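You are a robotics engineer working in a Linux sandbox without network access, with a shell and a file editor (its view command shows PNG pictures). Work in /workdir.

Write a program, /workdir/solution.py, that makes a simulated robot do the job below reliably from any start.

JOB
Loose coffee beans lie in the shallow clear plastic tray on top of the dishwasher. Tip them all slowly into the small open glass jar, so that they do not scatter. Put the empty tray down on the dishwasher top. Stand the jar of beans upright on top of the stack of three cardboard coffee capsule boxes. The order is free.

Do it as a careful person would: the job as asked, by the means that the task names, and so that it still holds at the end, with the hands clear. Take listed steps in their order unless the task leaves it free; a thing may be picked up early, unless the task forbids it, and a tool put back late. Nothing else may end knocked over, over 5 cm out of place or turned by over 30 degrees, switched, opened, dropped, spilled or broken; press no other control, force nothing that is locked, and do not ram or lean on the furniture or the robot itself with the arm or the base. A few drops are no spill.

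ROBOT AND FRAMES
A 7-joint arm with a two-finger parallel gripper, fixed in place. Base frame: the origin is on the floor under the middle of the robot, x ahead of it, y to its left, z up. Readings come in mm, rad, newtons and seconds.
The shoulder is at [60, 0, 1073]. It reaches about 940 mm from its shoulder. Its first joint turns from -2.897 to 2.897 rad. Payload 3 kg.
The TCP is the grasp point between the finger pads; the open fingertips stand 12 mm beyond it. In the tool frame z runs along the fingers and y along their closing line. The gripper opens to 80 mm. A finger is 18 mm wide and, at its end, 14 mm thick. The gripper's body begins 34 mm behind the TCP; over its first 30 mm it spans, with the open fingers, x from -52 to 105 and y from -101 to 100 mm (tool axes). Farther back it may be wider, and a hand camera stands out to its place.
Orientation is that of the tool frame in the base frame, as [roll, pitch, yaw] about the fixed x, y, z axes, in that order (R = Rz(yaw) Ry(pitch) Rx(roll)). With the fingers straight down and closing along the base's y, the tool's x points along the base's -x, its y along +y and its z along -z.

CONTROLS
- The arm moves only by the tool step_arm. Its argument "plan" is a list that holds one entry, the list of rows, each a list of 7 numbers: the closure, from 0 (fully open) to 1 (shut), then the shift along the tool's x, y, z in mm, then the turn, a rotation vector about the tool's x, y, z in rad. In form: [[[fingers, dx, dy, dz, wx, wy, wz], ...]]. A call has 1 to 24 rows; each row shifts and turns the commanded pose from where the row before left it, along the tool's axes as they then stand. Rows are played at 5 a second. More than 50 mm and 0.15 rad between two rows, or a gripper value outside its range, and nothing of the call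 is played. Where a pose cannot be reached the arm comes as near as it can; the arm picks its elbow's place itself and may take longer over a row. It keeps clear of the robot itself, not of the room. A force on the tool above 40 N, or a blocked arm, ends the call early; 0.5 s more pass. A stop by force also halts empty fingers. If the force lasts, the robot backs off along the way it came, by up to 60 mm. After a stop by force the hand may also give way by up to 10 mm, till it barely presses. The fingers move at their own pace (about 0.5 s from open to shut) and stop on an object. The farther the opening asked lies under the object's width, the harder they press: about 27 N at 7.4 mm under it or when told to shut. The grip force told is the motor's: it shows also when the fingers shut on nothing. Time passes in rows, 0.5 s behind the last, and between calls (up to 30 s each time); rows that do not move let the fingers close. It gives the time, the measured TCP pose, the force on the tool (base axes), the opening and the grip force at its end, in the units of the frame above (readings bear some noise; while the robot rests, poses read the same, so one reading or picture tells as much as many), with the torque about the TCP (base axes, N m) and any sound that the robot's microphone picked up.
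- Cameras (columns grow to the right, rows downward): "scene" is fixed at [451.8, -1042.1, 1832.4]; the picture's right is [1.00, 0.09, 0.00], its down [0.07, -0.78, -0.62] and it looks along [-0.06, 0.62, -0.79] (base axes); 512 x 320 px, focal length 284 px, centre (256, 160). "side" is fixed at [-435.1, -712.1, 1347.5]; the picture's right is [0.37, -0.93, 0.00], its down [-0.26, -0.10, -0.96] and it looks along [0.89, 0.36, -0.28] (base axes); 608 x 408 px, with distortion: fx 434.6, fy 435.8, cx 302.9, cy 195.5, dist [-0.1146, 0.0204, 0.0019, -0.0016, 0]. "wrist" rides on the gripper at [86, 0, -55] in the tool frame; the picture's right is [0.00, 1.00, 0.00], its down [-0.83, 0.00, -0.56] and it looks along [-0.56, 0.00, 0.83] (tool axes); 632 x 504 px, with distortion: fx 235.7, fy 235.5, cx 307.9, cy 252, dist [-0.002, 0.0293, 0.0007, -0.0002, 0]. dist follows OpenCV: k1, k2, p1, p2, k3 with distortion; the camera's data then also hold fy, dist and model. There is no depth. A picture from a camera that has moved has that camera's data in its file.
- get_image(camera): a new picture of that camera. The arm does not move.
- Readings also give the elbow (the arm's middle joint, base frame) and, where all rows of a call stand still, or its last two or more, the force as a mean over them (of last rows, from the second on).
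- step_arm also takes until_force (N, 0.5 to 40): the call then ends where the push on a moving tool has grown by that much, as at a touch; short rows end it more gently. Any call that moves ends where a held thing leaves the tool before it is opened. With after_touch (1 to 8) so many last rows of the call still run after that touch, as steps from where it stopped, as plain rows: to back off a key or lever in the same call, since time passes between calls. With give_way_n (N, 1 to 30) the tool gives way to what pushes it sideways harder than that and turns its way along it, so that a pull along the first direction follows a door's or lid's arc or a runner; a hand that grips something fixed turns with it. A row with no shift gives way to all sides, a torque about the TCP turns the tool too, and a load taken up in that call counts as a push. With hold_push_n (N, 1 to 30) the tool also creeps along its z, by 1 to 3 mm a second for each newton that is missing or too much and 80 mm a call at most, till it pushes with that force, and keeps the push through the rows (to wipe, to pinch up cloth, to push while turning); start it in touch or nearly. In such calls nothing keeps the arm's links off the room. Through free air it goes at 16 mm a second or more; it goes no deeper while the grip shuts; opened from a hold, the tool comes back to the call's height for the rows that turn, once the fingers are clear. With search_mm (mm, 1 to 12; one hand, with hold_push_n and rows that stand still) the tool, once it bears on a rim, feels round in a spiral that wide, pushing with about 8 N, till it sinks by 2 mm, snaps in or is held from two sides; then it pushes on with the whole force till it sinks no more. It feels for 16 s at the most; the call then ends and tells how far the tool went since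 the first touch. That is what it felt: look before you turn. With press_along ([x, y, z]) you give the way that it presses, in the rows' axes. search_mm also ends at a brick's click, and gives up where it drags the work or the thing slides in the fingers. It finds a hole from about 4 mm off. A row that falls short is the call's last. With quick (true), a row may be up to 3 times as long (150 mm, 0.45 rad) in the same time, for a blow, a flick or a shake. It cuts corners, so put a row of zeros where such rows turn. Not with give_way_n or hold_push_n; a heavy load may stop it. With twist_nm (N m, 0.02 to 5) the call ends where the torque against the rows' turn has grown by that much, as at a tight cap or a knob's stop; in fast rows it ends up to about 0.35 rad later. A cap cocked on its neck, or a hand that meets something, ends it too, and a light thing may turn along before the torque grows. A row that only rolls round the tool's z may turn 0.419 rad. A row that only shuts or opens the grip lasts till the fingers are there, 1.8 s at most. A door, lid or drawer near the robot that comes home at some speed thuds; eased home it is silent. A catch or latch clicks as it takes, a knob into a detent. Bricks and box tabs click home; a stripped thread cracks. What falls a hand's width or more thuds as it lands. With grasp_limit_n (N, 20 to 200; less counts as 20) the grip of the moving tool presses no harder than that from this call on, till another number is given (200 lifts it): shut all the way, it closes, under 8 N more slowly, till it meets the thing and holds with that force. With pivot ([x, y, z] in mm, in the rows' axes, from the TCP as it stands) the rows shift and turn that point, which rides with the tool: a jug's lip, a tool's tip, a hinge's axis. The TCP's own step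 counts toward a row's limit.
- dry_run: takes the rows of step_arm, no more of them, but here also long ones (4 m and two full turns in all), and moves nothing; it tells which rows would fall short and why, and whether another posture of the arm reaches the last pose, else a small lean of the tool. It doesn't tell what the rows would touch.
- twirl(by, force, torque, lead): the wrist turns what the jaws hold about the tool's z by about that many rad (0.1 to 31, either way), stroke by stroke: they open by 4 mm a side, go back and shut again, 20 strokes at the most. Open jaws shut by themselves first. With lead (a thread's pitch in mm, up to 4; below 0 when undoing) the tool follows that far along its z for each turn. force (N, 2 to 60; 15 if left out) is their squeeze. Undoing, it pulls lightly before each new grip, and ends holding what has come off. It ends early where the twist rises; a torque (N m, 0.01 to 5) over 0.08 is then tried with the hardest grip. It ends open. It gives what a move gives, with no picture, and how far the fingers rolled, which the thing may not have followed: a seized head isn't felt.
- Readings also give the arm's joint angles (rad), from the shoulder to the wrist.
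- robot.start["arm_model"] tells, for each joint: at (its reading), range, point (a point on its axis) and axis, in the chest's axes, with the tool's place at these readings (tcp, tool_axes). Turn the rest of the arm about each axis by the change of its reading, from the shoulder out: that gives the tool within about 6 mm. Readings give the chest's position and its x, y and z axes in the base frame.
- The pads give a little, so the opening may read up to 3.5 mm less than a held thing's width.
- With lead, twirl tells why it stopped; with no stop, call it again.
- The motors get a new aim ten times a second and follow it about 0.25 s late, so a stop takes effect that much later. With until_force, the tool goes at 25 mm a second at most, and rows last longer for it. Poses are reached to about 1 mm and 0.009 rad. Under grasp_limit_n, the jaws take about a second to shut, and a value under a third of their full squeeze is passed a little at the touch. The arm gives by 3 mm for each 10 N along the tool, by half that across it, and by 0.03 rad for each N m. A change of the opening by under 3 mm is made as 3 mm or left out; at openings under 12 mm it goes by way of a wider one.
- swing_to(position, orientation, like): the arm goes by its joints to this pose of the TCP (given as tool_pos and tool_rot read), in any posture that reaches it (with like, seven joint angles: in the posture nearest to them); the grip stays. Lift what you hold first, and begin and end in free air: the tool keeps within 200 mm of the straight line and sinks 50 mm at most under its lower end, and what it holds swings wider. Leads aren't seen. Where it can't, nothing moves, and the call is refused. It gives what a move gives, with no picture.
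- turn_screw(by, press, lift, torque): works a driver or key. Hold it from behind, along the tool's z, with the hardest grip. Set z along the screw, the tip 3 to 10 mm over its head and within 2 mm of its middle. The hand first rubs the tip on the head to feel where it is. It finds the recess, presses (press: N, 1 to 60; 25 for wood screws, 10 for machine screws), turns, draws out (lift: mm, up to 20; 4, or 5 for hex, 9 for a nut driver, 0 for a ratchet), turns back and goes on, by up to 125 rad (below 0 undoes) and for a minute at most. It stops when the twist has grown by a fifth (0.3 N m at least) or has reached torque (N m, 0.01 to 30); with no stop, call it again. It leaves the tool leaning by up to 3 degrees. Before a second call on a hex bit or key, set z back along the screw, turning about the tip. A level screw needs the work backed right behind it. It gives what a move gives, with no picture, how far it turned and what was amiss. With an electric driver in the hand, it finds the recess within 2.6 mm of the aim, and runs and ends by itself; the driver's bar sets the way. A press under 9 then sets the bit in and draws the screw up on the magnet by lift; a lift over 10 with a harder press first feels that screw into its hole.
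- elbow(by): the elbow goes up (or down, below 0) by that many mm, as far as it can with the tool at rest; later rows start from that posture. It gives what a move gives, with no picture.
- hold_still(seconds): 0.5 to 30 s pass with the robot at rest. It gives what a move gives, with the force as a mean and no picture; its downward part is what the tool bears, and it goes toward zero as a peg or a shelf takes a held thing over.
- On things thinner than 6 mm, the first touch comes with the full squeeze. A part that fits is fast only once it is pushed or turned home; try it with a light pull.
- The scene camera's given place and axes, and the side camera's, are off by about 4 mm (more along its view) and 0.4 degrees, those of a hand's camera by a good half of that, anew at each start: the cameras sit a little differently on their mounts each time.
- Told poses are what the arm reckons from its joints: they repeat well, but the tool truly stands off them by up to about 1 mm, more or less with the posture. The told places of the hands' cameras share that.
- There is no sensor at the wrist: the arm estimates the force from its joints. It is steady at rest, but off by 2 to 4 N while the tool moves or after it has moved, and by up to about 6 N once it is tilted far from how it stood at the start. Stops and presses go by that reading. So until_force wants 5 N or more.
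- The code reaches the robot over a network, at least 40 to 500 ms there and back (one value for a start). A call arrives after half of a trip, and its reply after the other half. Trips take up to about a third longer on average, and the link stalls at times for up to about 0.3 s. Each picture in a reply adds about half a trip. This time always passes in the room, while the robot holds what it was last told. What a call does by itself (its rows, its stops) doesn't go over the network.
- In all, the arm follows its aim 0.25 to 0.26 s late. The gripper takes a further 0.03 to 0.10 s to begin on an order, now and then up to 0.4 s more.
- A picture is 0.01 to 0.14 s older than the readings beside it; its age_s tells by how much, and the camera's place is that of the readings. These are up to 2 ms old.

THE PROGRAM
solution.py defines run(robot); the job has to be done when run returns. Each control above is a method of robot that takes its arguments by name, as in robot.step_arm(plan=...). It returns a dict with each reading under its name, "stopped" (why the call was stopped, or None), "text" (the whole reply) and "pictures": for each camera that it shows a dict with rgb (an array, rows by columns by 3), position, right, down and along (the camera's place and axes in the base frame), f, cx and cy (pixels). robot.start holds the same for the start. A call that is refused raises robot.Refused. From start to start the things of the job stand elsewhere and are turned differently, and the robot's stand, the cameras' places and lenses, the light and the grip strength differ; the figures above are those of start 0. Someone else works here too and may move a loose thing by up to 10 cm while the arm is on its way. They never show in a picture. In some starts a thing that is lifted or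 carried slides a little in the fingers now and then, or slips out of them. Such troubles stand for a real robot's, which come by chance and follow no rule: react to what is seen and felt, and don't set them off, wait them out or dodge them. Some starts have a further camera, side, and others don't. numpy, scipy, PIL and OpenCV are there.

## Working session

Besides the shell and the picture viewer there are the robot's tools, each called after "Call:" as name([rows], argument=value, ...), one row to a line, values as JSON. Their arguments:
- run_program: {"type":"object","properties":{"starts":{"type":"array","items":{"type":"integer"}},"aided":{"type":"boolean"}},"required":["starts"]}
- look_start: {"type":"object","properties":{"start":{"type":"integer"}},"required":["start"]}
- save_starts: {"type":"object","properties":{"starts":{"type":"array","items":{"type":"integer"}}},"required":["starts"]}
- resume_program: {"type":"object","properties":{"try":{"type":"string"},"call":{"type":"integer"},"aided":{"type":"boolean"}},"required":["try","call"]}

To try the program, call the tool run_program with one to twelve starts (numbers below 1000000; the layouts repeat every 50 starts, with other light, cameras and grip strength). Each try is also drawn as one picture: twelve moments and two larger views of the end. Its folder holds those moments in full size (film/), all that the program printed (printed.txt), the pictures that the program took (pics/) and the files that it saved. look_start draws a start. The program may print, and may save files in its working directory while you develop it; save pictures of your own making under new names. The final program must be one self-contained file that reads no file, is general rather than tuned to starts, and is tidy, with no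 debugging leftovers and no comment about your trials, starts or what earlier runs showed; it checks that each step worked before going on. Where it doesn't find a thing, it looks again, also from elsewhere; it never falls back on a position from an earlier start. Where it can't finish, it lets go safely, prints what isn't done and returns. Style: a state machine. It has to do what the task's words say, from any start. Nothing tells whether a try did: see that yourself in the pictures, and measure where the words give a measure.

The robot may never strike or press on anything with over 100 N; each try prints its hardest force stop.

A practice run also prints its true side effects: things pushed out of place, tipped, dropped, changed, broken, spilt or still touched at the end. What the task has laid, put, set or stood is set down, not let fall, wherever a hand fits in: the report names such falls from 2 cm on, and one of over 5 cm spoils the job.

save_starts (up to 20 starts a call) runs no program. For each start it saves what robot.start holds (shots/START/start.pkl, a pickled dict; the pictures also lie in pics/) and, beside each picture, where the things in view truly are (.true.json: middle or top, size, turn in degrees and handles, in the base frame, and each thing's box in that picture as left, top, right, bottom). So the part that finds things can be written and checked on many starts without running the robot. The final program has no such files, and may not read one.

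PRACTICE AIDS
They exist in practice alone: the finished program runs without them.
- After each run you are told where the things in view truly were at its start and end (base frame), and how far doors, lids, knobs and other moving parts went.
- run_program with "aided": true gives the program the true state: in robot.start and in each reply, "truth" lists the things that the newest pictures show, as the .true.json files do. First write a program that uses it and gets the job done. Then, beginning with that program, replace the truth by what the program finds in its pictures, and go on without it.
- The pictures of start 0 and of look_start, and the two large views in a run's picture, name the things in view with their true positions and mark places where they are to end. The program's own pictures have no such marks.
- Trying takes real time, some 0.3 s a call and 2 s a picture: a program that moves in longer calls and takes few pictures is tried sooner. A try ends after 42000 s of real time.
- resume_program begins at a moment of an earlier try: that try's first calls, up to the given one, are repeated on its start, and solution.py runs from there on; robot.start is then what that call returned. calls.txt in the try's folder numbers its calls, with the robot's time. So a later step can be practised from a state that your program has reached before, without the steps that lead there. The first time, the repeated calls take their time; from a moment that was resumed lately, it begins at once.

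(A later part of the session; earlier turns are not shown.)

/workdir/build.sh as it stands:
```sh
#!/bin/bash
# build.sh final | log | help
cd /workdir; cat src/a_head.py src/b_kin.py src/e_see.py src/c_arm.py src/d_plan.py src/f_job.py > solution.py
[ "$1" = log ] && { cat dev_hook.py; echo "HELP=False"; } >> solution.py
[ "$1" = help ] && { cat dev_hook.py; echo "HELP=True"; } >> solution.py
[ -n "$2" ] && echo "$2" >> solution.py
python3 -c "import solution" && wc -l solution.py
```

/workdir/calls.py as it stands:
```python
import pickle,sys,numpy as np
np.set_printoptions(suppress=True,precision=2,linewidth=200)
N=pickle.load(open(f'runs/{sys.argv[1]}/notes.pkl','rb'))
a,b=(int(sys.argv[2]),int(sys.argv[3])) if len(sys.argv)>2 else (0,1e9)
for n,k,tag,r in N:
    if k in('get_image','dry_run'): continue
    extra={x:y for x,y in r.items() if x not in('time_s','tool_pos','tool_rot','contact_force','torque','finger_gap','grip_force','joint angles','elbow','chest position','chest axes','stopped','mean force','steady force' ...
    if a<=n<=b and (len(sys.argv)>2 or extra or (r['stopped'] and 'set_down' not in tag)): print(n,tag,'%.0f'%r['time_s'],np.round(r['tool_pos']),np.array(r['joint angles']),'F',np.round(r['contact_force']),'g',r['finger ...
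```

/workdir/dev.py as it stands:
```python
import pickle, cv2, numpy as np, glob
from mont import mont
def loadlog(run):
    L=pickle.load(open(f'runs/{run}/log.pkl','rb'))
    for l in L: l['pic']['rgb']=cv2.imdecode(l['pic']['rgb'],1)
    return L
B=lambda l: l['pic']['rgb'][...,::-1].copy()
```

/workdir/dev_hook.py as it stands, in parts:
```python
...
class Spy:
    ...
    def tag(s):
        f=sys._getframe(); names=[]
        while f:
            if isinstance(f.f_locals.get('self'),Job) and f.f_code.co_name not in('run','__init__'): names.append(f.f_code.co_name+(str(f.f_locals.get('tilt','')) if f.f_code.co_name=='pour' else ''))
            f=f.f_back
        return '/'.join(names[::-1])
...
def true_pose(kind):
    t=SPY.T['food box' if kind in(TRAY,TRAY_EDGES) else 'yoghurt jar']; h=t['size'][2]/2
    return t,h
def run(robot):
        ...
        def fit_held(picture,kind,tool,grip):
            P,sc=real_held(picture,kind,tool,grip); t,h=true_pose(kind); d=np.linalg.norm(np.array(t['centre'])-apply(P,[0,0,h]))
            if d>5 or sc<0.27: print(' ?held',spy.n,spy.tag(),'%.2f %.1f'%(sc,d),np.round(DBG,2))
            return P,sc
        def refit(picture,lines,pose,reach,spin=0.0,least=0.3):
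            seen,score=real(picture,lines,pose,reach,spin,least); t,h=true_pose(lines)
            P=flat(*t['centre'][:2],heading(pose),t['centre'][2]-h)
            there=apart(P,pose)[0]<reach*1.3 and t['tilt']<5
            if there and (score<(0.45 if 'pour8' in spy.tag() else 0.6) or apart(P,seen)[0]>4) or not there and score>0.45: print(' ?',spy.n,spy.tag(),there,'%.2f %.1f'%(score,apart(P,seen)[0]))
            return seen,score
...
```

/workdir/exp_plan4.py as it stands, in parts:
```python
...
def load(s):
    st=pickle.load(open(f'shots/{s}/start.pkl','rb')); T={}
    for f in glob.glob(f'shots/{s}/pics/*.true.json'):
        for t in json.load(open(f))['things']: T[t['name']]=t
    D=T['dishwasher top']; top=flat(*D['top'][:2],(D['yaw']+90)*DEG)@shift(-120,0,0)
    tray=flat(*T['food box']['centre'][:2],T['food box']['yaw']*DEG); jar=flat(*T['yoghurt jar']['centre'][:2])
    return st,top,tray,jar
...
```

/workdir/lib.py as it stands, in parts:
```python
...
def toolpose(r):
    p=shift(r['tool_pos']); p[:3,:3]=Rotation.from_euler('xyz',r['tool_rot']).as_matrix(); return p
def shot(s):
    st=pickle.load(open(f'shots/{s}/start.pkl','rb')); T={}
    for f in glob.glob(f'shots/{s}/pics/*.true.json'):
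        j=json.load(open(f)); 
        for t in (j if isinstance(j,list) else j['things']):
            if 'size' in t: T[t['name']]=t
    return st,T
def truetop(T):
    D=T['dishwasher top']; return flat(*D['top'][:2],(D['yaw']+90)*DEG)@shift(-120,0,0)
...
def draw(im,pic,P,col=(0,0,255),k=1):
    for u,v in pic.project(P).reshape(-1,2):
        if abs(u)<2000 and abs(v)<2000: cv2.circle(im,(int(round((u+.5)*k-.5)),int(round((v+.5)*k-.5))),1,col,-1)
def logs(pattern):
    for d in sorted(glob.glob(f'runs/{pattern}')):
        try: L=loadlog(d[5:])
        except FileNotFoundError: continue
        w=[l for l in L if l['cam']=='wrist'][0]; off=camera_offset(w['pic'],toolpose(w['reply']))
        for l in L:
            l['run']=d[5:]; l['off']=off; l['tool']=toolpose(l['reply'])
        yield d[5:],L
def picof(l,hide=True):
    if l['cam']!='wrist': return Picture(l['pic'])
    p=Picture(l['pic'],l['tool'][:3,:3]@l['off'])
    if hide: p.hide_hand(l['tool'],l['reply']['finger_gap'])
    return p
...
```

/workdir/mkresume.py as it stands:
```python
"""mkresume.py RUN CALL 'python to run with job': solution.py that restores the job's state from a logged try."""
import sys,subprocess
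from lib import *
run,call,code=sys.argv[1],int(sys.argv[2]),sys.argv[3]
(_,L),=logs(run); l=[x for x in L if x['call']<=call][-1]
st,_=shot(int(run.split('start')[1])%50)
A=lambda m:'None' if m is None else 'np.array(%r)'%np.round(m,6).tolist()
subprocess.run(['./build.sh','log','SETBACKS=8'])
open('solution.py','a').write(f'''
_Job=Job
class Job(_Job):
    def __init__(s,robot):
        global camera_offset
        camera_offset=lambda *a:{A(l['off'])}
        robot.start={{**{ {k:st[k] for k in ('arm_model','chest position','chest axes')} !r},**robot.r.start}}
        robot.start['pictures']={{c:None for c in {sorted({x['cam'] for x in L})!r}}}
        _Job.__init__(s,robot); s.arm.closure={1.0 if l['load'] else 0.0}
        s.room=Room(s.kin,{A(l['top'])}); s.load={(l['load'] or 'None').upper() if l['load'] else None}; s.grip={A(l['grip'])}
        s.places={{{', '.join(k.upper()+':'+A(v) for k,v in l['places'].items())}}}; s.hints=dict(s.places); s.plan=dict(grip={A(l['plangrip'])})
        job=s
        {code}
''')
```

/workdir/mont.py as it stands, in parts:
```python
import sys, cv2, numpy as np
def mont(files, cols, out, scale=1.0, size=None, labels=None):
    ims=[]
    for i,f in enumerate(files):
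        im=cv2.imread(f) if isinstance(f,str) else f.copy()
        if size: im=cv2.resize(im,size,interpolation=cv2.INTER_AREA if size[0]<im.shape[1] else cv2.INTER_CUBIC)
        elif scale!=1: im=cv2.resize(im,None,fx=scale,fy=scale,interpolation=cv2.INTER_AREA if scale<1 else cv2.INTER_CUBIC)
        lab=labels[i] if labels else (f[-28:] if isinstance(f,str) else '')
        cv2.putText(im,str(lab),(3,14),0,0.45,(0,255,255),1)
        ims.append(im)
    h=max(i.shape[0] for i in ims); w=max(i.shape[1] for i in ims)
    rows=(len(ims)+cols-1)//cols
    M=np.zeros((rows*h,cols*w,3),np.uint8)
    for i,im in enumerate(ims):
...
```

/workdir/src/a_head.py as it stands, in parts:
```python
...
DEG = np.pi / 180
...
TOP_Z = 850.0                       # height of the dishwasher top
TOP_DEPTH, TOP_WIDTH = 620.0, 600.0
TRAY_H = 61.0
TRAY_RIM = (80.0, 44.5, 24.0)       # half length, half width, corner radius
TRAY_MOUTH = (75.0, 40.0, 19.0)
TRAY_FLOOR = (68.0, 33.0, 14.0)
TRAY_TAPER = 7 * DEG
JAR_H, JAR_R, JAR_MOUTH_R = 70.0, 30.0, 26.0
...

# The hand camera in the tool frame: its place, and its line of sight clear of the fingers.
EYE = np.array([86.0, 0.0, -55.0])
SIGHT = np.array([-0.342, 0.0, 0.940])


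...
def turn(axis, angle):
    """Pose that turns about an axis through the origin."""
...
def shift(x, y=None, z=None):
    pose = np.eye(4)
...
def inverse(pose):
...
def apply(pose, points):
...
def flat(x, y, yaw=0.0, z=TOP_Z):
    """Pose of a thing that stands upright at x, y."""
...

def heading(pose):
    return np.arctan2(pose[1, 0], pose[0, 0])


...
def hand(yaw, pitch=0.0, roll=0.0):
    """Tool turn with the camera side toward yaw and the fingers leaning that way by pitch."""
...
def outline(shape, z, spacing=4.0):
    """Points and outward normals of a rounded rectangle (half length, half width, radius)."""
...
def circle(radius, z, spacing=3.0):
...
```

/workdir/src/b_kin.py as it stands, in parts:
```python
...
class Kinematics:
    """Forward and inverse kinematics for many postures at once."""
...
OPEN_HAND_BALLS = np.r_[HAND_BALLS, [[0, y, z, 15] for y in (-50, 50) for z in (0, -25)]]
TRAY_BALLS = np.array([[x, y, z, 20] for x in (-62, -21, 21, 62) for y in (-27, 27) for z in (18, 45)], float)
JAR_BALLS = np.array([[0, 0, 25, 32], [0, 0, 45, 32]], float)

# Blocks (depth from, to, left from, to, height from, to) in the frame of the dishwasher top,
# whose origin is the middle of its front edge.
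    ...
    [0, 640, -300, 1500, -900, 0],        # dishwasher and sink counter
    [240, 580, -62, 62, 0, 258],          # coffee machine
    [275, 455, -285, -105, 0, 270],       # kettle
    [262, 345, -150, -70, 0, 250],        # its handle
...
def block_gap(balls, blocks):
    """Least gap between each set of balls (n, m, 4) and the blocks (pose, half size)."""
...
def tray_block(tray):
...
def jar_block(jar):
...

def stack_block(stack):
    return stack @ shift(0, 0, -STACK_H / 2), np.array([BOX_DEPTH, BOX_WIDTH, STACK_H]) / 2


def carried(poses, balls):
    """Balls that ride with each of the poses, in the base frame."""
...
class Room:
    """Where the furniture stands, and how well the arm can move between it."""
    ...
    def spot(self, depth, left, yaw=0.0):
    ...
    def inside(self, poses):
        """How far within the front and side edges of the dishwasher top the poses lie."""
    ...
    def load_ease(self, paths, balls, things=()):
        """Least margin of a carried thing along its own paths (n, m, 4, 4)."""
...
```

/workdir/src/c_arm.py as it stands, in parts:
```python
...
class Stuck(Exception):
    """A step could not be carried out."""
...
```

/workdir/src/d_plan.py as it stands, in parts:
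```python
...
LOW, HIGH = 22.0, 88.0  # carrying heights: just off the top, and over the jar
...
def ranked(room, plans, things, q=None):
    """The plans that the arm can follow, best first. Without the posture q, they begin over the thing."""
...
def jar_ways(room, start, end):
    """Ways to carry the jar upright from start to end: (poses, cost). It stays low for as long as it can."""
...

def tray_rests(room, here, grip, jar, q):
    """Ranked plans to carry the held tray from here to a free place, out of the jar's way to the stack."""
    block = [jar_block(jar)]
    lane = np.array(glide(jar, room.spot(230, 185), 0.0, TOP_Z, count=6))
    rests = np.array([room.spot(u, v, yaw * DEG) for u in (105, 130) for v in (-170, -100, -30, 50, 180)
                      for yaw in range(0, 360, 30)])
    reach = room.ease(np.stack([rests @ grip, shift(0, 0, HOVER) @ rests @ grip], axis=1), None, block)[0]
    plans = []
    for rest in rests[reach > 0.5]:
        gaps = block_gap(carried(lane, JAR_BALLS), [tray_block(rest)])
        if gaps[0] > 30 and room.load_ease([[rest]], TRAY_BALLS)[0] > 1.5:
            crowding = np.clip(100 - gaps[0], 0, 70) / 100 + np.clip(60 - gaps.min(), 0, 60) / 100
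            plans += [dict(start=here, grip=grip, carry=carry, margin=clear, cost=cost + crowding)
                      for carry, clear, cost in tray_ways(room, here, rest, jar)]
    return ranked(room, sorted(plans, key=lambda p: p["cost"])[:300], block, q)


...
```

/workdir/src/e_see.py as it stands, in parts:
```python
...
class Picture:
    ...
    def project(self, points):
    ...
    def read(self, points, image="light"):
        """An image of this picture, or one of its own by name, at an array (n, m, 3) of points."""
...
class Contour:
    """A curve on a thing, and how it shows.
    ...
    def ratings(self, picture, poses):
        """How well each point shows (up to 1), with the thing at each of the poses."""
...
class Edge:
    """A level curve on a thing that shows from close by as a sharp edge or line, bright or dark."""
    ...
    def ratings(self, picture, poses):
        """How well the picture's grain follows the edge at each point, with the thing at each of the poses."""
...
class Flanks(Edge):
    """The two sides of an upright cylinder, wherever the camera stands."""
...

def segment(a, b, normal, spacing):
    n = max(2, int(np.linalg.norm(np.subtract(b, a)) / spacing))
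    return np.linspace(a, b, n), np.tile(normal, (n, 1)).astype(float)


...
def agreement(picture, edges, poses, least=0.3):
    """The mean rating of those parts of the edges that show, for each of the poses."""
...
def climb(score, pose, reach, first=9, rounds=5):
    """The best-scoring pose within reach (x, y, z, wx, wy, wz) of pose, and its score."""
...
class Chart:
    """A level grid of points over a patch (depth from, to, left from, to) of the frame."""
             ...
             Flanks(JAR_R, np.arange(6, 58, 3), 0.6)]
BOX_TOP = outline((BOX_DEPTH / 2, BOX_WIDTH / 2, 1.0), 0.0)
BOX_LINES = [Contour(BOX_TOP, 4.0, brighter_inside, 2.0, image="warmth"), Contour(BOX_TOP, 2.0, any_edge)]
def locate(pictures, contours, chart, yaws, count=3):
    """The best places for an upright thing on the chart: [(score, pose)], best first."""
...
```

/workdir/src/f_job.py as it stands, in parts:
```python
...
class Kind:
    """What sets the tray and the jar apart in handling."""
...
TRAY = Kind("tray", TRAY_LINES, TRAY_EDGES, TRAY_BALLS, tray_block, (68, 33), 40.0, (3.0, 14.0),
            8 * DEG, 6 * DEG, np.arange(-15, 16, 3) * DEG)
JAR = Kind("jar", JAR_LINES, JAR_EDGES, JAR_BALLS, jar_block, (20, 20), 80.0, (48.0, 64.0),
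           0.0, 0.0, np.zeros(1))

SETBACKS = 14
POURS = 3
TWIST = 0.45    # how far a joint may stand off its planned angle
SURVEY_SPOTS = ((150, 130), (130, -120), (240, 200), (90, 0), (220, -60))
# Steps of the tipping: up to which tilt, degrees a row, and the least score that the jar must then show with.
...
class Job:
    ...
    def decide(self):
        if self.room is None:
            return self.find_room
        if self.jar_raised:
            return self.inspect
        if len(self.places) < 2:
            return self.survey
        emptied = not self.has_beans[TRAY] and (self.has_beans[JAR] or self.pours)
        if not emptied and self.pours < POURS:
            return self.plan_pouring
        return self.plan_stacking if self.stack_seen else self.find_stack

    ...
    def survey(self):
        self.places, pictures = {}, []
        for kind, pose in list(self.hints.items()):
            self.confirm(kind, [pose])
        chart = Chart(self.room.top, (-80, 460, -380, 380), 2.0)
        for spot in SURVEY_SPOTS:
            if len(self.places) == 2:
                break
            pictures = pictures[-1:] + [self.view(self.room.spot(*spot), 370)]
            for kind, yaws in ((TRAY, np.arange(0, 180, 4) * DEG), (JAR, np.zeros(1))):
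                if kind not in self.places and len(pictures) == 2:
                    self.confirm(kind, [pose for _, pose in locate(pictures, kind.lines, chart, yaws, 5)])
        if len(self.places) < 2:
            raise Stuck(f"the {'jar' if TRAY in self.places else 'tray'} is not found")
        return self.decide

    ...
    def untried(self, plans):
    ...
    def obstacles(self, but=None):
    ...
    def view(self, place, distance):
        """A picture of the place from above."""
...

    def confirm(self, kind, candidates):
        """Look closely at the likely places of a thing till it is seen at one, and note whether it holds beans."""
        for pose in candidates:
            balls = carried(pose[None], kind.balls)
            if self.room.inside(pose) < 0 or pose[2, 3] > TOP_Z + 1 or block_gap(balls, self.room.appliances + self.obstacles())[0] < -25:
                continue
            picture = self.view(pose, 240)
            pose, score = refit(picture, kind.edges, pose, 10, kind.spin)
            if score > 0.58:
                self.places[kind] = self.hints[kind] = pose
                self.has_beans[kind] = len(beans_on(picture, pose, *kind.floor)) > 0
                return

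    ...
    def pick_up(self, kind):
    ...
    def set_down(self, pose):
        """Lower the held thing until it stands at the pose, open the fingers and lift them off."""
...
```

View /workdir/v/b.png

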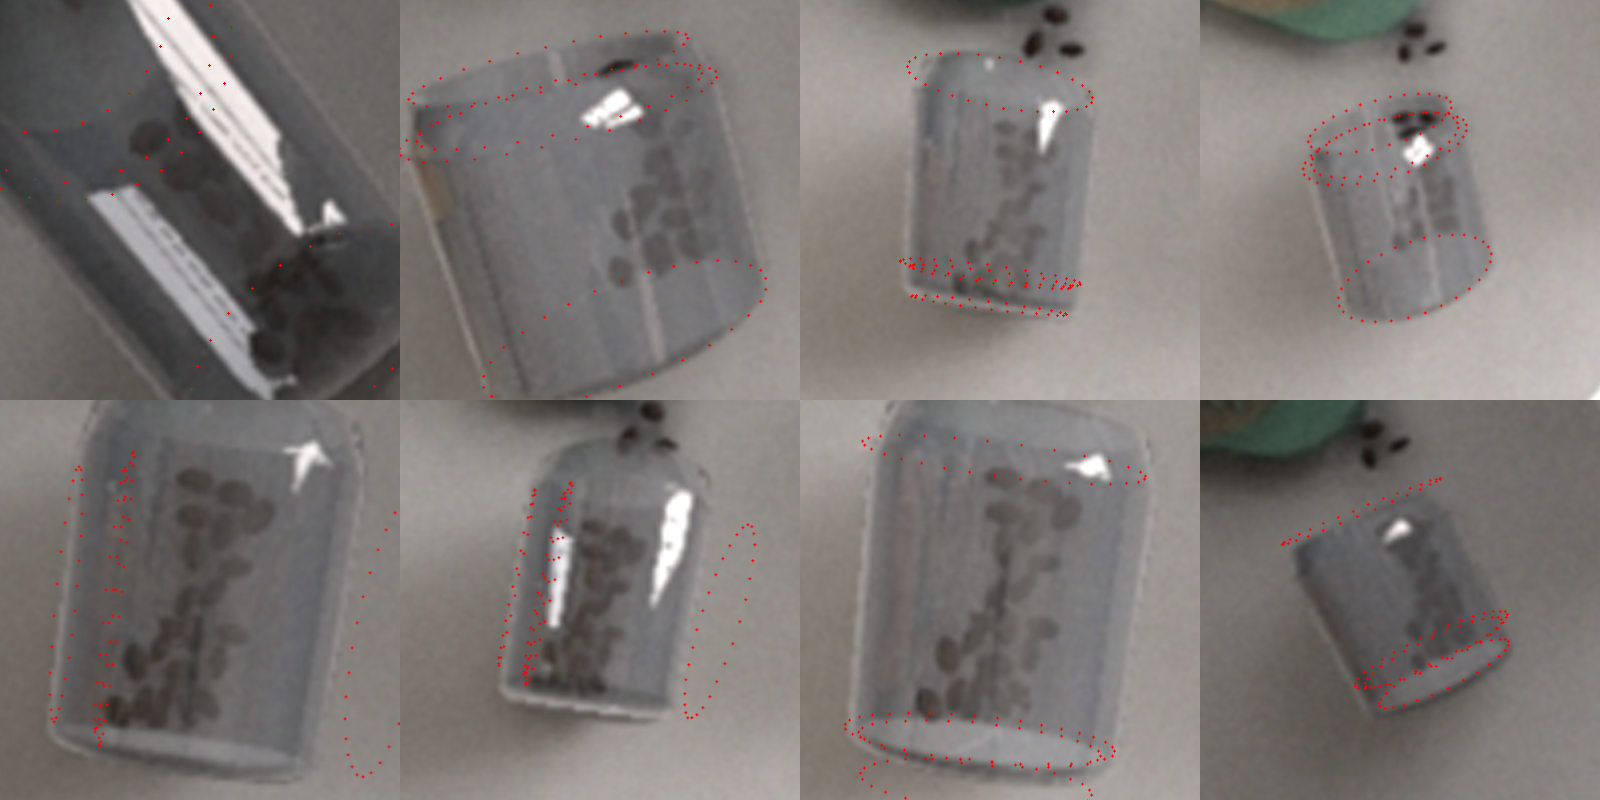

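```bash
cd /workdir && cat > t_lying.py <<'E'
from lib import *
import sys,itertools,warnings; warnings.simplefilter('ignore')
LYING=shift(-JAR_H/2,0,JAR_R)@turn('y',90*DEG)
class End(Edge):
    def __init__(s,curve,weight,end): super().__init__(curve,weight,1); s.end=end
    def course(s,eyes):
        p,w,shows=super().course(eyes); return p,w,shows|(s.end*(eyes[:,2:]-p[:,2])>0)
L=loadlog('018_start62'); off=np.array([1.6,-.7,0]); P=[]; seen=set()
for l in L:
    if l['cam']!='wrist' or l['truth']['yoghurt jar']['tilt']<60: continue
    l['tool']=toolpose(l['reply']); l['off']=off; p=picof(l); c=l['truth']['yoghurt jar']['centre']
    u,v=p.project(np.array(c)[None])[0]; key=(int(u/25),int(v/25))
    if not(50<u<580 and 40<v<330) or key in seen: continue
    seen.add(key); P.append(p)
T=flat(494.3,-380.5,-68*DEG)
# profile: mean rating over (r,z) for near halves
print('eyes',[tuple(int(x) for x in apply(inverse(T),p.pose[:3,3])) for p in P])
for name,zs,end in(('bottom',np.arange(-3,7,1.),-1),('top',np.arange(54,75,1.),1)):
    print(name,'r=',np.arange(24,32))
    for z in zs: print('%3.0f'%z,np.array([np.nanmean([np.nanmean(End(circle(r,z),1,end).ratings(p,T[None]@LYING)) for p in P]) for r in np.arange(24,32.)]))
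print('flanks',np.array([np.nanmean([np.nanmean(Flanks(r,np.arange(6,56,3),1).ratings(p,T[None]@LYING)) for p in P]) for r in np.arange(26,34.)]))
E
python3 t_lying.py
```

```text
eyes [(-127, -37, 240), (85, -167, 240), (-48, -66, 370), (176, -178, 370), (-11, 11, 240), (-80, 42, 371), (4, -13, 239), (50, -170, 370), (-15, 9, 240), (-14, 18, 240), (-11, 199, 240), (-14, 16, 240), (152, -70, 372), (7, -1, 240), (50, -171, 370), (-80, 42, 370), (-13, 199, 240), (48, -170, 369)]
bottom r= [24 25 26 27 28 29 30 31]
 -3 [0.49 0.46 0.41 0.36 0.32 0.28 0.24 0.2 ]
 -2 [0.54 0.54 0.51 0.47 0.42 0.38 0.33 0.28]
 -1 [0.62 0.64 0.65 0.61 0.54 0.48 0.42 0.36]
  0 [0.72 0.74 0.77 0.79 0.75 0.68 0.59 0.5 ]
  1 [0.74 0.75 0.78 0.8  0.81 0.79 0.75 0.66]
  2 [0.7  0.7  0.72 0.72 0.71 0.71 0.7  0.65]
  3 [0.76 0.75 0.74 0.72 0.7  0.69 0.67 0.62]
  4 [0.64 0.68 0.72 0.74 0.74 0.74 0.72 0.66]
  5 [0.35 0.4  0.48 0.53 0.56 0.59 0.59 0.57]
  6 [0.27 0.29 0.32 0.33 0.33 0.34 0.34 0.34]
top r= [24 25 26 27 28 29 30 31]
 54 [-0.06 -0.07 -0.09 -0.08 -0.09 -0.13 -0.16 -0.18]
 55 [-0.04 -0.06 -0.08 -0.08 -0.1  -0.14 -0.16 -0.16]
 56 [-0.05 -0.07 -0.09 -0.1  -0.11 -0.14 -0.16 -0.17]
 57 [-0.07 -0.09 -0.11 -0.11 -0.1  -0.13 -0.16 -0.17]
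 58 [-0.08 -0.09 -0.09 -0.08 -0.08 -0.11 -0.13 -0.11]
 59 [-0.1  -0.09 -0.08 -0.05 -0.03 -0.05 -0.02  0.02]
 60 [-0.07 -0.06 -0.03  0.01  0.03  0.05  0.09  0.12]
 61 [-0.02 -0.    0.04  0.07  0.13  0.17  0.17  0.16]
 62 [0.04 0.07 0.12 0.2  0.23 0.19 0.15 0.11]
 63 [0.09 0.12 0.19 0.24 0.21 0.15 0.13 0.09]
 64 [0.16 0.18 0.22 0.22 0.16 0.13 0.09 0.06]
 65 [0.16 0.16 0.14 0.13 0.09 0.08 0.05 0.01]
 66 [0.1  0.1  0.11 0.08 0.08 0.07 0.04 0.04]
 67 [0.11 0.13 0.12 0.1  0.12 0.1  0.09 0.08]
 68 [0.18 0.19 0.18 0.17 0.18 0.17 0.16 0.17]
 69 [0.28 0.3  0.28 0.29 0.33 0.31 0.3  0.29]
 70 [0.39 0.41 0.41 0.48 0.48 0.42 0.37 0.31]
 71 [0.53 0.54 0.55 0.53 0.47 0.37 0.3  0.25]
 72 [0.56 0.49 0.41 0.37 0.3  0.24 0.2  0.17]
 73 [0.34 0.27 0.25 0.22 0.17 0.14 0.1  0.09]
 74 [0.21 0.17 0.15 0.12 0.1  0.08 0.08 0.06]
flanks [0.64 0.81 0.94 0.89 0.82 0.63 0.35 0.21]
```

```bash
cd /workdir && python3 - <<'E'
s=open('t_lying.py').read().split("# profile")[0]
exec(s)
def test(E,tag):
    out=[]
    for idx in [(k,) for k in (0,1,2,3,4,5,7,10,12)]+[(4,0,12),(6,1,10),(4,10,7),(4,1,0)]:
        sc=lambda poses:np.mean([agreement(P[k],E,poses@LYING) for k in idx],axis=0)
        r=[climb(sc,T@turn('z',a*DEG),(8,8,0,0,0,10*DEG),7,3)[1] for a in (0,180,90,270)]
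        out.append('%.2f/%+.2f/%+.2f'%(r[0],r[0]-r[1],r[0]-max(r[2:])))
    print(tag,' '.join(out))
F=Flanks(27.5,np.arange(6,56,3),1.5)
test([End(circle(28,1),1,-1),End(circle(26,71),1,1),Edge(circle(27.5,62.5),.5,1),F],'A')
test([End(circle(28,1),1,-1),End(circle(26,71),1,1),F],'B')
test([Edge(circle(28,1),1),End(circle(26,71),1,1),F],'C')
test([Edge(circle(28,1),1,1),Edge(circle(26,4),1,-1),End(circle(26,71),1,1),F],'D')
for e,n in((Edge(circle(28,1),1,-1),'bottom far'),(Edge(circle(28,1),1,1),'bottom near'),(Edge(circle(26,4),1,-1),'floor far'),(Edge(circle(26,71),1,-1),'rim far'),(Edge(circle(26,71),1,1),'rim near'),(Edge(circle(27.5,62.5),1,1),'sh near')):
    print('%12s'%n,np.array([np.nanmean(e.ratings(P[k],T[None]@LYING)) for k in (0,1,2,3,4,5,7,10,12)]))
E
```

```text
A 0.83/+0.11/+0.45 0.71/+0.09/+0.59 0.91/+0.07/+0.49 0.83/+0.09/+0.72 0.86/+0.12/+0.36 0.72/-0.00/+0.26 0.76/+0.05/+0.40 0.86/+0.10/+0.56 0.82/+0.05/+0.66 0.75/+0.03/+0.52 0.73/+0.04/+0.53 0.71/+0.03/+0.42 0.68/+0.01/+0.47
B 0.84/+0.05/+0.45 0.76/+0.09/+0.65 0.95/+0.02/+0.51 0.89/+0.13/+0.80 0.92/+0.09/+0.36 0.73/-0.05/+0.25 0.85/+0.09/+0.47 0.89/+0.06/+0.55 0.90/+0.07/+0.75 0.78/+0.02/+0.56 0.78/+0.03/+0.54 0.75/+0.01/+0.43 0.72/-0.00/+0.50
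C 0.84/+0.15/+0.45 0.64/-0.04/+0.54 0.95/+0.16/+0.51 0.81/+0.05/+0.71 0.81/+0.10/+0.28 0.73/+0.10/+0.25 0.78/+0.01/+0.39 0.77/+0.04/+0.43 0.79/-0.04/+0.61 0.71/+0.02/+0.47 0.68/+0.03/+0.45 0.70/+0.02/+0.39 0.65/+0.01/+0.42
D 0.78/+0.10/+0.32 0.65/+0.04/+0.48 1.02/+0.26/+0.53 0.78/+0.05/+0.66 0.90/+0.24/+0.40 0.73/+0.09/+0.27 0.84/+0.02/+0.43 0.87/+0.20/+0.48 0.76/-0.00/+0.54 0.74/+0.08/+0.48 0.73/+0.10/+0.49 0.75/+0.11/+0.43 0.68/+0.08/+0.41
  bottom far [0.74 0.05 0.7  0.28 0.21 0.72 0.55 0.55 0.12]
 bottom near [-0.07  0.85  0.84  1.12  0.92  0.6   0.71  0.78  1.23]
   floor far [ 0.67 -0.08  1.05  0.12  0.78  0.75  0.59  0.6  -0.06]
     rim far [ 0.26  0.36 -0.03  0.34  0.13 -0.14  0.48  0.28  0.42]
    rim near [0.88 0.25 0.43 0.13 0.49 0.37 0.51 0.64 0.27]
     sh near [ 0.59 -0.08  0.36 -0.09  0.34  0.48 -0.35  0.48 -0.08]
```

```bash
cd /workdir && python3 - <<'E'
def sub(f,a,b):
    s=open(f).read(); assert s.count(a)==1,(f,a,s.count(a)); open(f,'w').write(s.replace(a,b))
f='src/a_head.py'
sub(f,"TOP_DEPTH, TOP_WIDTH = 620.0, 600.0\n","TOP_WIDTH = 600.0\n")
sub(f,"TRAY_MOUTH = (75.0, 40.0, 19.0)\n","")
sub(f,"# The hand camera in the tool frame: its place, and its line of sight clear of the fingers.\nEYE = np.array([86.0, 0.0, -55.0])\nSIGHT = np.array([-0.342, 0.0, 0.940])\n","EYE = np.array([86.0, 0.0, -55.0])  # the hand camera's place in the tool frame\n")
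sub(f,'''def heading(pose):''','''# A fallen jar's frame lies on the top under its middle, with x toward its mouth. This is the jar in that frame.
LYING = shift(-JAR_H / 2, 0, JAR_R) @ turn("y", 90 * DEG)


def heading(pose):''')
f='src/b_kin.py'
sub(f,"JAR_BALLS = np.array([[0, 0, 25, 32], [0, 0, 45, 32]], float)\n","JAR_BALLS = np.array([[0, 0, 25, 32], [0, 0, 45, 32]], float)\nFALLEN_BALLS = np.c_[apply(LYING, JAR_BALLS[:, :3]), JAR_BALLS[:, 3]]\n")
sub(f,'''def stack_block(''','''def fallen_block(fallen):
    return jar_block(fallen @ LYING)


def stack_block(''')
f='src/e_see.py'
sub(f,'''def segment(''','''class End(Edge):
    """A circle that shows on its near side, and all round from beyond it (side 1: from above, -1: from below)."""

    def __init__(self, curve, weight, side):
        super().__init__(curve, weight, facing=1)
        self.side = side

    def course(self, eyes):
        points, ways, shows = super().course(eyes)
        return points, ways, shows | (self.side * (eyes[:, 2:] - points[:, 2]) > 0)


class Laid:
    """An edge of the jar, for poses of the fallen jar's frame."""

    def __init__(self, edge):
        self.edge, self.weight = edge, edge.weight

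    def ratings(self, picture, poses):
        return self.edge.ratings(picture, poses @ LYING)


def segment(''')
sub(f,"BOX_TOP = ",'''FALLEN_LINES = [Contour(outline((JAR_H / 2, JAR_R, 8.0), JAR_R), 5.0, darker_inside)]
FALLEN_EDGES = [Laid(edge) for edge in (Edge(circle(28.0, 1.0), 1.0, facing=1), Edge(circle(26.0, 4.0), 1.0, facing=-1),
                                        End(circle(26.0, 71.0), 1.0, 1), Flanks(27.5, np.arange(6, 56, 3), 1.5))]
BOX_TOP = ''')
f='src/d_plan.py'
sub(f,'''def tray_rests(''','''def raised(tilt):
    """A fallen jar's turn about its middle that lifts its mouth by tilt."""
    return shift(0, 0, JAR_R) @ turn("y", -tilt) @ shift(0, 0, -JAR_R)


def fallen_plans(room, fallen, things, strays):
    """Ranked plans to stand a fallen jar up. If there is none, plans to lay it where there is room for that."""
    rests = np.array([room.spot(110, v, yaw * DEG) for v in (190, 100, 0, -100) for yaw in range(0, 360, 30)])
    rests = rests[block_gap(carried(rests, FALLEN_BALLS), things + strays) > 15]
    side_grip = LYING @ shift(0, 0, 40) @ hand(0, 65 * DEG) @ shift(0, 0, -5)
    standing = np.array([shift(0, 0, z) @ raised(t * DEG) for z, t in ((LOW, 45), (LOW, 68), (LOW, 90), (5, 90))])
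    ease = room.ease(rests[:, None] @ np.concatenate([[np.eye(4)], standing]) @ side_grip, None, things)[0]
    rests = rests[np.argsort(-ease)[:10]]
    top_grips = [shift(0, 0, JAR_R) @ hand(yaw, pitch * DEG) @ shift(0, 0, -3 - 0.3 * pitch)
                 for yaw in (0, np.pi) for pitch in (0, 20)]
    for grips, ending in (([side_grip], standing), (top_grips, [np.eye(4)])):
        plans = []
        for rest in rests:
            for way, cost in jar_ways(room, fallen, rest):
                carry = np.array([*way[:2], *(way[1:-1] @ raised(20 * DEG)), *(rest @ ending)])
                clear = room.load_ease([carry[3:-1]], FALLEN_BALLS, things)[0]
                plans += [dict(start=fallen, grip=grip, carry=carry, margin=clear + 1.5, cost=cost) for grip in grips]
        plans = ranked(room, plans, things)
        if plans:
            return plans
    return []


def tray_rests(''')
f='src/f_job.py'
sub(f,'''           0.0, 0.0, np.zeros(1))
''','''           0.0, 0.0, np.zeros(1))
FALLEN = Kind("fallen jar", FALLEN_LINES, FALLEN_EDGES, FALLEN_BALLS, fallen_block, (20, 20), 80.0, (48.0, 64.0),
              12 * DEG, 0.0, np.arange(-15, 16, 5) * DEG)
''')
sub(f,'''            return self.survey
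        emptied''','''            return self.survey
        if FALLEN in self.places:
            return self.plan_righting
        emptied''')
sub(f,'''        for kind, pose in list(self.hints.items()):
            self.confirm(kind, [pose])
        chart = Chart(self.room.top, (-80, 460, -380, 380), 2.0)
''','''        for kind in (TRAY, JAR):
            self.confirm(kind, [self.hints[kind]] if kind in self.hints else [])
        chart = Chart(self.room.top, SURVEY_PATCH, 2.0)
''')
sub(f,'''        if len(self.places) < 2:
            raise Stuck(f"the {'jar' if TRAY in self.places else 'tray'} is not found")
        return self.decide
''','''        if TRAY not in self.places:
            raise Stuck("the tray is not found")
        return self.decide if JAR in self.places else self.find_fallen_jar

    def find_fallen_jar(self):
        pictures = [self.view(self.room.spot(*spot), 370) for spot in SURVEY_SPOTS[:3]]
        chart = Chart(self.room.top, SURVEY_PATCH, 2.0)
        for _, pose in locate(pictures, FALLEN.lines, chart, np.arange(0, 180, 15) * DEG, 8):
            if not self.has_room(FALLEN, pose):
                continue
            pose, score = refit(self.view(pose, 240), FALLEN.edges, pose, 14, 90 * DEG)
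            if score > 0.6:
                self.places[FALLEN] = pose
                pictures = [self.view(pose @ shift(x, 0, 0), 175) for x in (-90, -35, 0, 35, 90)]
                fits = [climb(lambda poses: np.mean([agreement(p, FALLEN.edges, poses) for p in pictures], axis=0),
                              pose @ turn("z", flip), (8, 8, 0, 0, 0, 10 * DEG), 7, 3) for flip in (0, np.pi)]
                print([(round(heading(p) / DEG), round(s, 2)) for p, s in fits])
                self.places[FALLEN] = max(fits, key=lambda fit: fit[1])[0]
                return self.decide
        raise Stuck("the jar is not found")

    def plan_righting(self):
        plans = self.untried(fallen_plans(self.room, self.places[FALLEN], self.obstacles(but=FALLEN), []))
        if not plans:
            self.ruled_out = []
            raise Stuck("there is no way to take the fallen jar")
        self.plan = plans[0]
        return self.right_jar

    def right_jar(self):
        self.pick_up(FALLEN)
        self.carry(self.plan["carry"][1:-1])
        end = self.plan["carry"][-1]
        if end[2, 2] < 0.5:
            self.load, self.grip, self.trail = JAR, inverse(LYING) @ self.grip, [self.trail[-1] @ LYING]
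            end = end @ LYING
        self.set_down(end)
        return self.decide
''')
sub(f,'''SURVEY_SPOTS =''','''SURVEY_PATCH = (-80, 460, -380, 380)
SURVEY_SPOTS =''')
sub(f,'''            balls = carried(pose[None], kind.balls)
            if self.room.inside(pose) < 0 or pose[2, 3] > TOP_Z + 1 or block_gap(balls, self.room.appliances + self.obstacles())[0] < -25:
                continue
''','''            if not self.has_room(kind, pose):
                continue
''')
sub(f,'''    def confirm(self''','''    def has_room(self, kind, pose):
        """Whether a thing could be at the pose on the dishwasher top."""
        gap = block_gap(carried(pose[None], kind.balls), self.room.appliances + self.obstacles())[0]
        return self.room.inside(pose) > 0 and pose[2, 3] < TOP_Z + 1 and gap > -25

    def confirm(self''')
f='dev_hook.py'
sub(f,"            seen,score=real(picture,lines,pose,reach,spin,least); t,h=true_pose(lines)\n","            seen,score=real(picture,lines,pose,reach,spin,least); t,h=true_pose(lines)\n            if lines is FALLEN_EDGES: print(' fallen',spy.n,spy.tag(),'%.2f'%score,np.round(seen[:2,3]-t['centre'][:2]),t['tilt']); return seen,score\n")
sub(f,"d=np.linalg.norm(np.array(t['centre'])-apply(P,[0,0,h]))","d=np.linalg.norm(np.array(t['centre'])-apply(P,[0,0,30 if kind is FALLEN else h]))")
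E
cat > t_fall.py <<'E'
from lib import *
import collections
res=collections.Counter(); t0=time.time()
for s in (12,0,7,3):
    st,T=shot(s); room=Room(Kinematics(st),truetop(T)); tray=tray_block(room.spot(105,-130,90*DEG)); row=[]
    for u,v in ((60,200),(130,60),(229,110),(300,200),(380,200)):
        o=''
        for yaw in range(0,360,45):
            P=fallen_plans(room,room.spot(u,v,yaw*DEG),[tray],[])
            o+='-' if not P else ('R' if P[0]['carry'][-1][2,2]<.5 else 't')
        row.append(o)
    print(s,row,round(time.time()-t0))
E
python3 t_fall.py
```

```text
12 ['ttRtRRRR', 'ttRRRRtt', 't--R----', 'tRRRRRtR', 't---R--t'] 27
0 ['ttRtRRRR', 'ttRRRRtt', 't--R----', 'tRRRRRtR', 't---R--t'] 54
7 ['RRttRRRR', 'ttRRRRtt', 't--R----', 'ttRRRRtR', 't---R--t'] 80
3 ['ttRRRRRR', 'ttRRRRtt', 't--R----', 'tRRRRRtR', 't---R--t'] 105
```

```bash
cd /workdir && python3 - <<'E'
from lib import *
L=loadlog('018_start62'); T=L[-1]['truth']; top=truetop(T)
for k,t in T.items():
    if any(w in k for w in('machine','capsule lid','kettle','tank')) and 'cord' not in k and 'plug' not in k: print(k,np.round(apply(inverse(top),t['centre'])),t['size'],t['yaw'])
def box(im,p,b,k,col):
    c=[(u,v,z) for u in b[:2] for v in b[2:4] for z in b[4:]]
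    for i,a in enumerate(c):
        for j in (1,2,4):
            if not i&j: draw(im,p,apply(top,np.linspace(a,c[i+j],40)),col,k)
ims=[]
for l in [x for x in L if x['call'] in (105,107)]+[x for x in loadlog('014_start62') if x['cam']=='side'][:1]:
    l['tool']=toolpose(l['reply']); l['off']=np.array([1.6,-.7,0]); p=picof(l,False); k=2
    im=cv2.resize(np.ascontiguousarray(l['pic']['rgb'][...,::-1]),None,fx=k,fy=k,interpolation=cv2.INTER_CUBIC)
    box(im,p,(240,330,-62,62,0,35),k,(0,0,255)); box(im,p,(290,580,-62,62,0,258),k,(255,0,0))
    u,v=p.project(apply(top,[[300,0,110]]))[0]; ims.append(cv2.getRectSubPix(im,(520,560),(float(u*k),float(max(v*k,280)))))
cv2.imwrite('v/b.png',np.hstack(ims))
E
```

```text
glass kettle [ 336. -171.  123.] [226.0, 153.0, 214.0] 132.0
kettle base [ 360. -198.   11.] [176.0, 176.0, 23.0] 132.0
coffee machine [404. -11. 123.] [104.0, 330.0, 246.0] -97.0
coffee machine water tank [519. -26. 127.] [89.0, 89.0, 222.0] -90.0
water tank lid [519. -26. 243.] [92.0, 92.0, 22.0] -90.0
```

View /workdir/v/b.png

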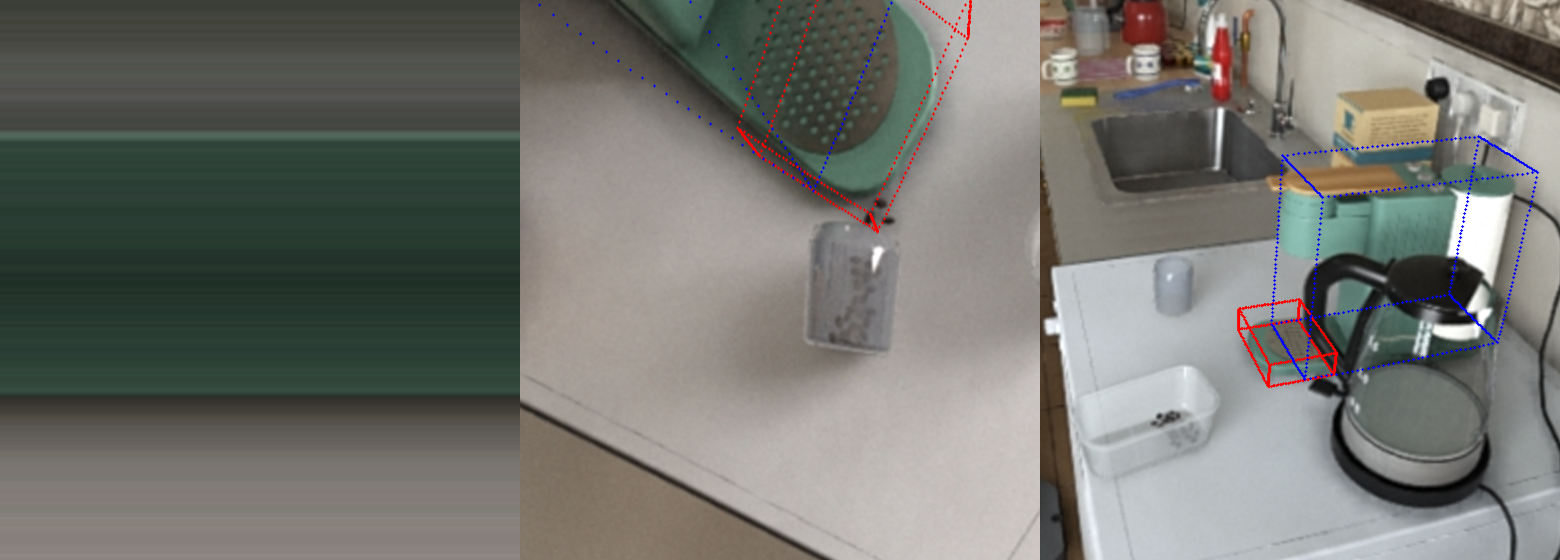

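```bash
cd /workdir && python3 - <<'E'
f='src/b_kin.py'; s=open(f).read()
a="    [240, 580, -62, 62, 0, 258],          # coffee machine\n"; assert a in s
s=s.replace(a,"    [280, 580, -70, 62, 0, 258],          # coffee machine\n    [238, 290, -52, 64, 0, 35],           # its drip tray\n    [255, 290, -35, 45, 215, 262],        # its lever\n")
open(f,'w').write(s)
E
python3 - <<'E'
import re
s=open('/workdir/mkresume.py').read()
s=s.replace("(_,L),=logs(run); l=","(_,L),=logs(sys.argv[4] if len(sys.argv)>4 else run); off=L[0]['off']\nL=loadlog(run)\nfor x in L: x['off']=off\nl=")
open('/workdir/mkresume.py','w').write(s)
E
python3 mkresume.py 018_start62 103 's.places={}; s.hints={TRAY:flat(368,-522,-90*DEG)}; s.pours=1; s.has_beans={TRAY:False,JAR:True}' 014_start62 && python3 -c "import solution"; sed -n 145,148p runs/018_start62/calls.txt
```

```text
1465 solution.py
145 257.9 s step_arm
146 261.5 s step_arm
147 261.7 s get_image
148 265.1 s step_arm
```

Call:
resume_program(try="018_start62", call=147, aided=true)

```text
start 62: the program ran to its end; ended at 665 s after 177 calls; force stops 1, the hardest at 47 N; side effects: yoghurt jar tipped; coffee machine was pushed out of place; coffee machine lid was changed; picture: runs/019_start62/film.png
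truly, at the start (base frame, mm): food box middle [338.0, -605.0, 880.0], turned -168.0 degrees; yoghurt jar middle [431.0, -344.0, 885.0], turned -10.0 degrees; dishwasher top top [385.0, -490.0, 850.0], turned -90.0 degrees; sealed box of medium roast capsules middle [788.0, -267.0, 1072.0], turned -90.0 degrees
truly, at the end (base frame, mm): food box middle [365.0, -513.0, 880.0], turned -90.0 degrees; yoghurt jar middle [460.0, -136.0, 879.0], turned -3.0 degrees; dishwasher top top [385.0, -490.0, 850.0], turned -90.0 degrees; sealed box of medium roast capsules middle [788.0, -267.0, 1072.0], turned -90.0 degrees; kettle switch middle [538.0, -622.0, 890.0], turned to 0.0 degrees (shut 0.0, open 14.0); capsule lid middle [599.0, -620.0, 1140.0], turned to 37.2 degrees (shut 0.0, open 85.0); coffee machine middle [662.0, -557.0, 983.0], turned -97.0 degrees; glass kettle middle [592.0, -672.0, 975.0], turned 139.0 degrees; kettle lid middle [615.0, -696.0, 1076.0], turned to 0.1 degrees (shut 0.0, open 82.0); kettle base middle [625.0, -688.0, 861.0], turned 132.0 degrees; coffee machine espresso button middle [698.0, -613.0, 1098.0], slid to -0.0 (shut 0.0, open 3.0); coffee machine lungo button middle [695.0, -641.0, 1085.0], slid to -0.0 (shut 0.0, open 3.0); dishwasher programme dial middle [256.0, -268.0, 790.0], turned to 0.0 degrees (shut 0.0, open 120.0); coffee machine water tank middle [777.0, -573.0, 987.0], turned -89.0 degrees; water tank lid middle [771.0, -621.0, 1092.0], turned -89.0 degrees
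truly, parts that move: kettle switch turns from 0 (shut) to 14 (open) degrees: 0 at the start, 0 to 0 on the way, 0 at the end; dishwasher programme dial turns from 0 (shut) to 120 (open) degrees: 0 at the start, 0 to 0 on the way, 0 at the end; capsule lid turns from 0 (shut) to 85 (open) degrees: -0 at the start, -0 to 37.2 on the way, 37.2 at the end; kettle lid turns from 0 (shut) to 82 (open) degrees: -0 at the start, -0 to 0.1 on the way, 0.1 at the end; coffee machine lungo button slides from 0 (shut) to 3 (open) mm: -0 at the start, -0 to -0 on the way, -0 at the end; coffee machine espresso button slides from 0 (shut) to 3 (open) mm: -0 at the start, -0 to -0 on the way, -0 at the end; dishwasher door turns from 0 (shut) to 88 (open) degrees: 0 at the start, 0 to 0 on the way, 0 at the end; pantry light switch turns from -5 (shut) to 5 (open) degrees: -5 at the start, -5 to -5 on the way, -5 at the end
 fallen 22 find_fallen_jar 0.37 [ -25. -370.] 91
find_fallen_jar: the jar is not found
 fallen 42 find_fallen_jar 0.34 [ -25. -368.] 91
find_fallen_jar: the jar is not found
 fallen 66 find_fallen_jar 0.34 [ -26. -367.] 91
find_fallen_jar: the jar is not found
 fallen 95 find_fallen_jar 0.36 [ -25. -371.] 91
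find_fallen_jar: the jar is not found
 stop 110 survey/confirm/view/travel the force on the tool passed its limit at 47 N (the readings
survey: the arm did not get to its goal
 fallen 135 find_fallen_jar 0.40 [ -25. -357.] 91
find_fallen_jar: the jar is not found
 fallen 157 find_fallen_jar 0.31 [ -25. -365.] 91
find_fallen_jar: the jar is not found
 fallen 177 find_fallen_jar 0.40 [ -25. -370.] 91
find_fallen_jar: the jar is not found
not done: the jar is not on the stack
```

```bash
cd /workdir && python3 calls.py 019_start62 96 112 | cut -c1-200; python3 - <<'E'
from lib import *
L=loadlog('019_start62'); top=L[-1]['top']; st,_=shot(12); kin=Kinematics(st); room=Room(kin,top)
N=pickle.load(open('runs/019_start62/notes.pkl','rb'))
names='machine drip lever kettle handle wall tap'.split()
for n,k,tag,r in N:
    if k in('step_arm','swing_to') and n<=110:
        P=toolpose(r); b=carried(P[None],OPEN_HAND_BALLS); g=[block_gap(b,[a])[0] for a in room.appliances]
        if min(g)<22: print(n,k,tag[:22],np.round(apply(inverse(top),P[:3,3])),names[int(np.argmin(g))],round(min(g)))
last=None
for l in L:
    t=(tuple(l['truth']['yoghurt jar']['centre']),tuple(l['truth'].get('coffee machine',{}).get('centre',())))
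    if t!=last: print(l['call'],t)
    last=t
E
```

```text
96 survey/confirm/view/travel 480 [ 349. -454. 1009.] [-0.92 -0.07 -0.08  2.43 -0.24  0.46 -2.64] F [2. 1. 2.] g 80.0  
98 survey/view/travel 483 [ 383. -306. 1138.] [-0.78 -0.54  0.04  2.53 -0.12  0.81 -2.75] F [2. 1. 1.] g 80.0  
100 survey/view/travel 487 [ 378. -550. 1138.] [-0.92  0.06 -0.12  1.93 -0.12  0.83 -2.8 ] F [-0.  0.  3.] g 80.0  
102 survey/confirm/view/travel 495 [ 333. -212. 1008.] [-0.87 -0.35  0.26  2.56 -0.04  1.24 -0.35] F [0. 1. 0.] g 80.0  
104 survey/view/travel 500 [ 533. -236. 1139.] [-0.66 -0.07  0.3   1.98 -0.33  1.31 -1.3 ] F [1. 2. 2.] g 80.0  
106 survey/confirm/view/travel 510 [ 561. -380. 1108.] [-0.83  0.25  0.17  1.64  0.05  1.29  0.09] F [ 3. -0.  2.] g 80.0  
107 survey/confirm/view/travel 515 [ 574. -524. 1107.] [-0.8   0.5  -0.08  1.32  0.33  1.2   1.54] F [12.  6. 10.] g 80.0  
108 survey/confirm/view/travel 517 [ 574. -525. 1107.] [-0.8   0.5  -0.08  1.32  0.33  1.19  1.54] F [12.  6. 10.] g 80.0  
109 survey/confirm/view/travel 518 [ 577. -534. 1104.] [-0.71  0.51 -0.2   1.35  0.42  1.12  1.59] F [-1.  7. 37.] g 79.8  
110 survey/confirm/view/travel 519 [ 580. -537. 1104.] [-0.68  0.5  -0.23  1.38  0.44  1.07  1.61] F [-4.  7.  9.] g 79.4 the force on the tool passed its limit a {'stops so far': '1, the hardest at 4
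111 survey/confirm/view/travel 521 [ 580. -540. 1268.] [-0.83  0.78 -0.17  0.47  0.41  1.68  1.81] F [1. 0. 2.] g 80.0  {'out of reach, approached as far as the arm can': 'row 5 (row 5: the arm is str
112 survey/confirm/view/travel 522 [ 580. -540. 1268.] [-0.83  0.78 -0.17  0.47  0.41  1.68  1.81] F [0. 0. 1.] g 80.0  {'stops so far': '1, the hardest at 47 N'}
106 step_arm survey/confirm/view/tr [298. 109. 258.] machine 5
107 step_arm survey/confirm/view/tr [310. -36. 257.] lever -23
108 step_arm survey/confirm/view/tr [310. -36. 257.] lever -23
109 swing_to survey/confirm/view/tr [313. -45. 254.] machine -25
110 swing_to survey/confirm/view/tr [316. -48. 254.] machine -27
0 ((460.0, -136.0, 879.0), (669.0, -501.0, 973.0))
117 ((460.0, -136.0, 879.0), (662.0, -557.0, 983.0))
```

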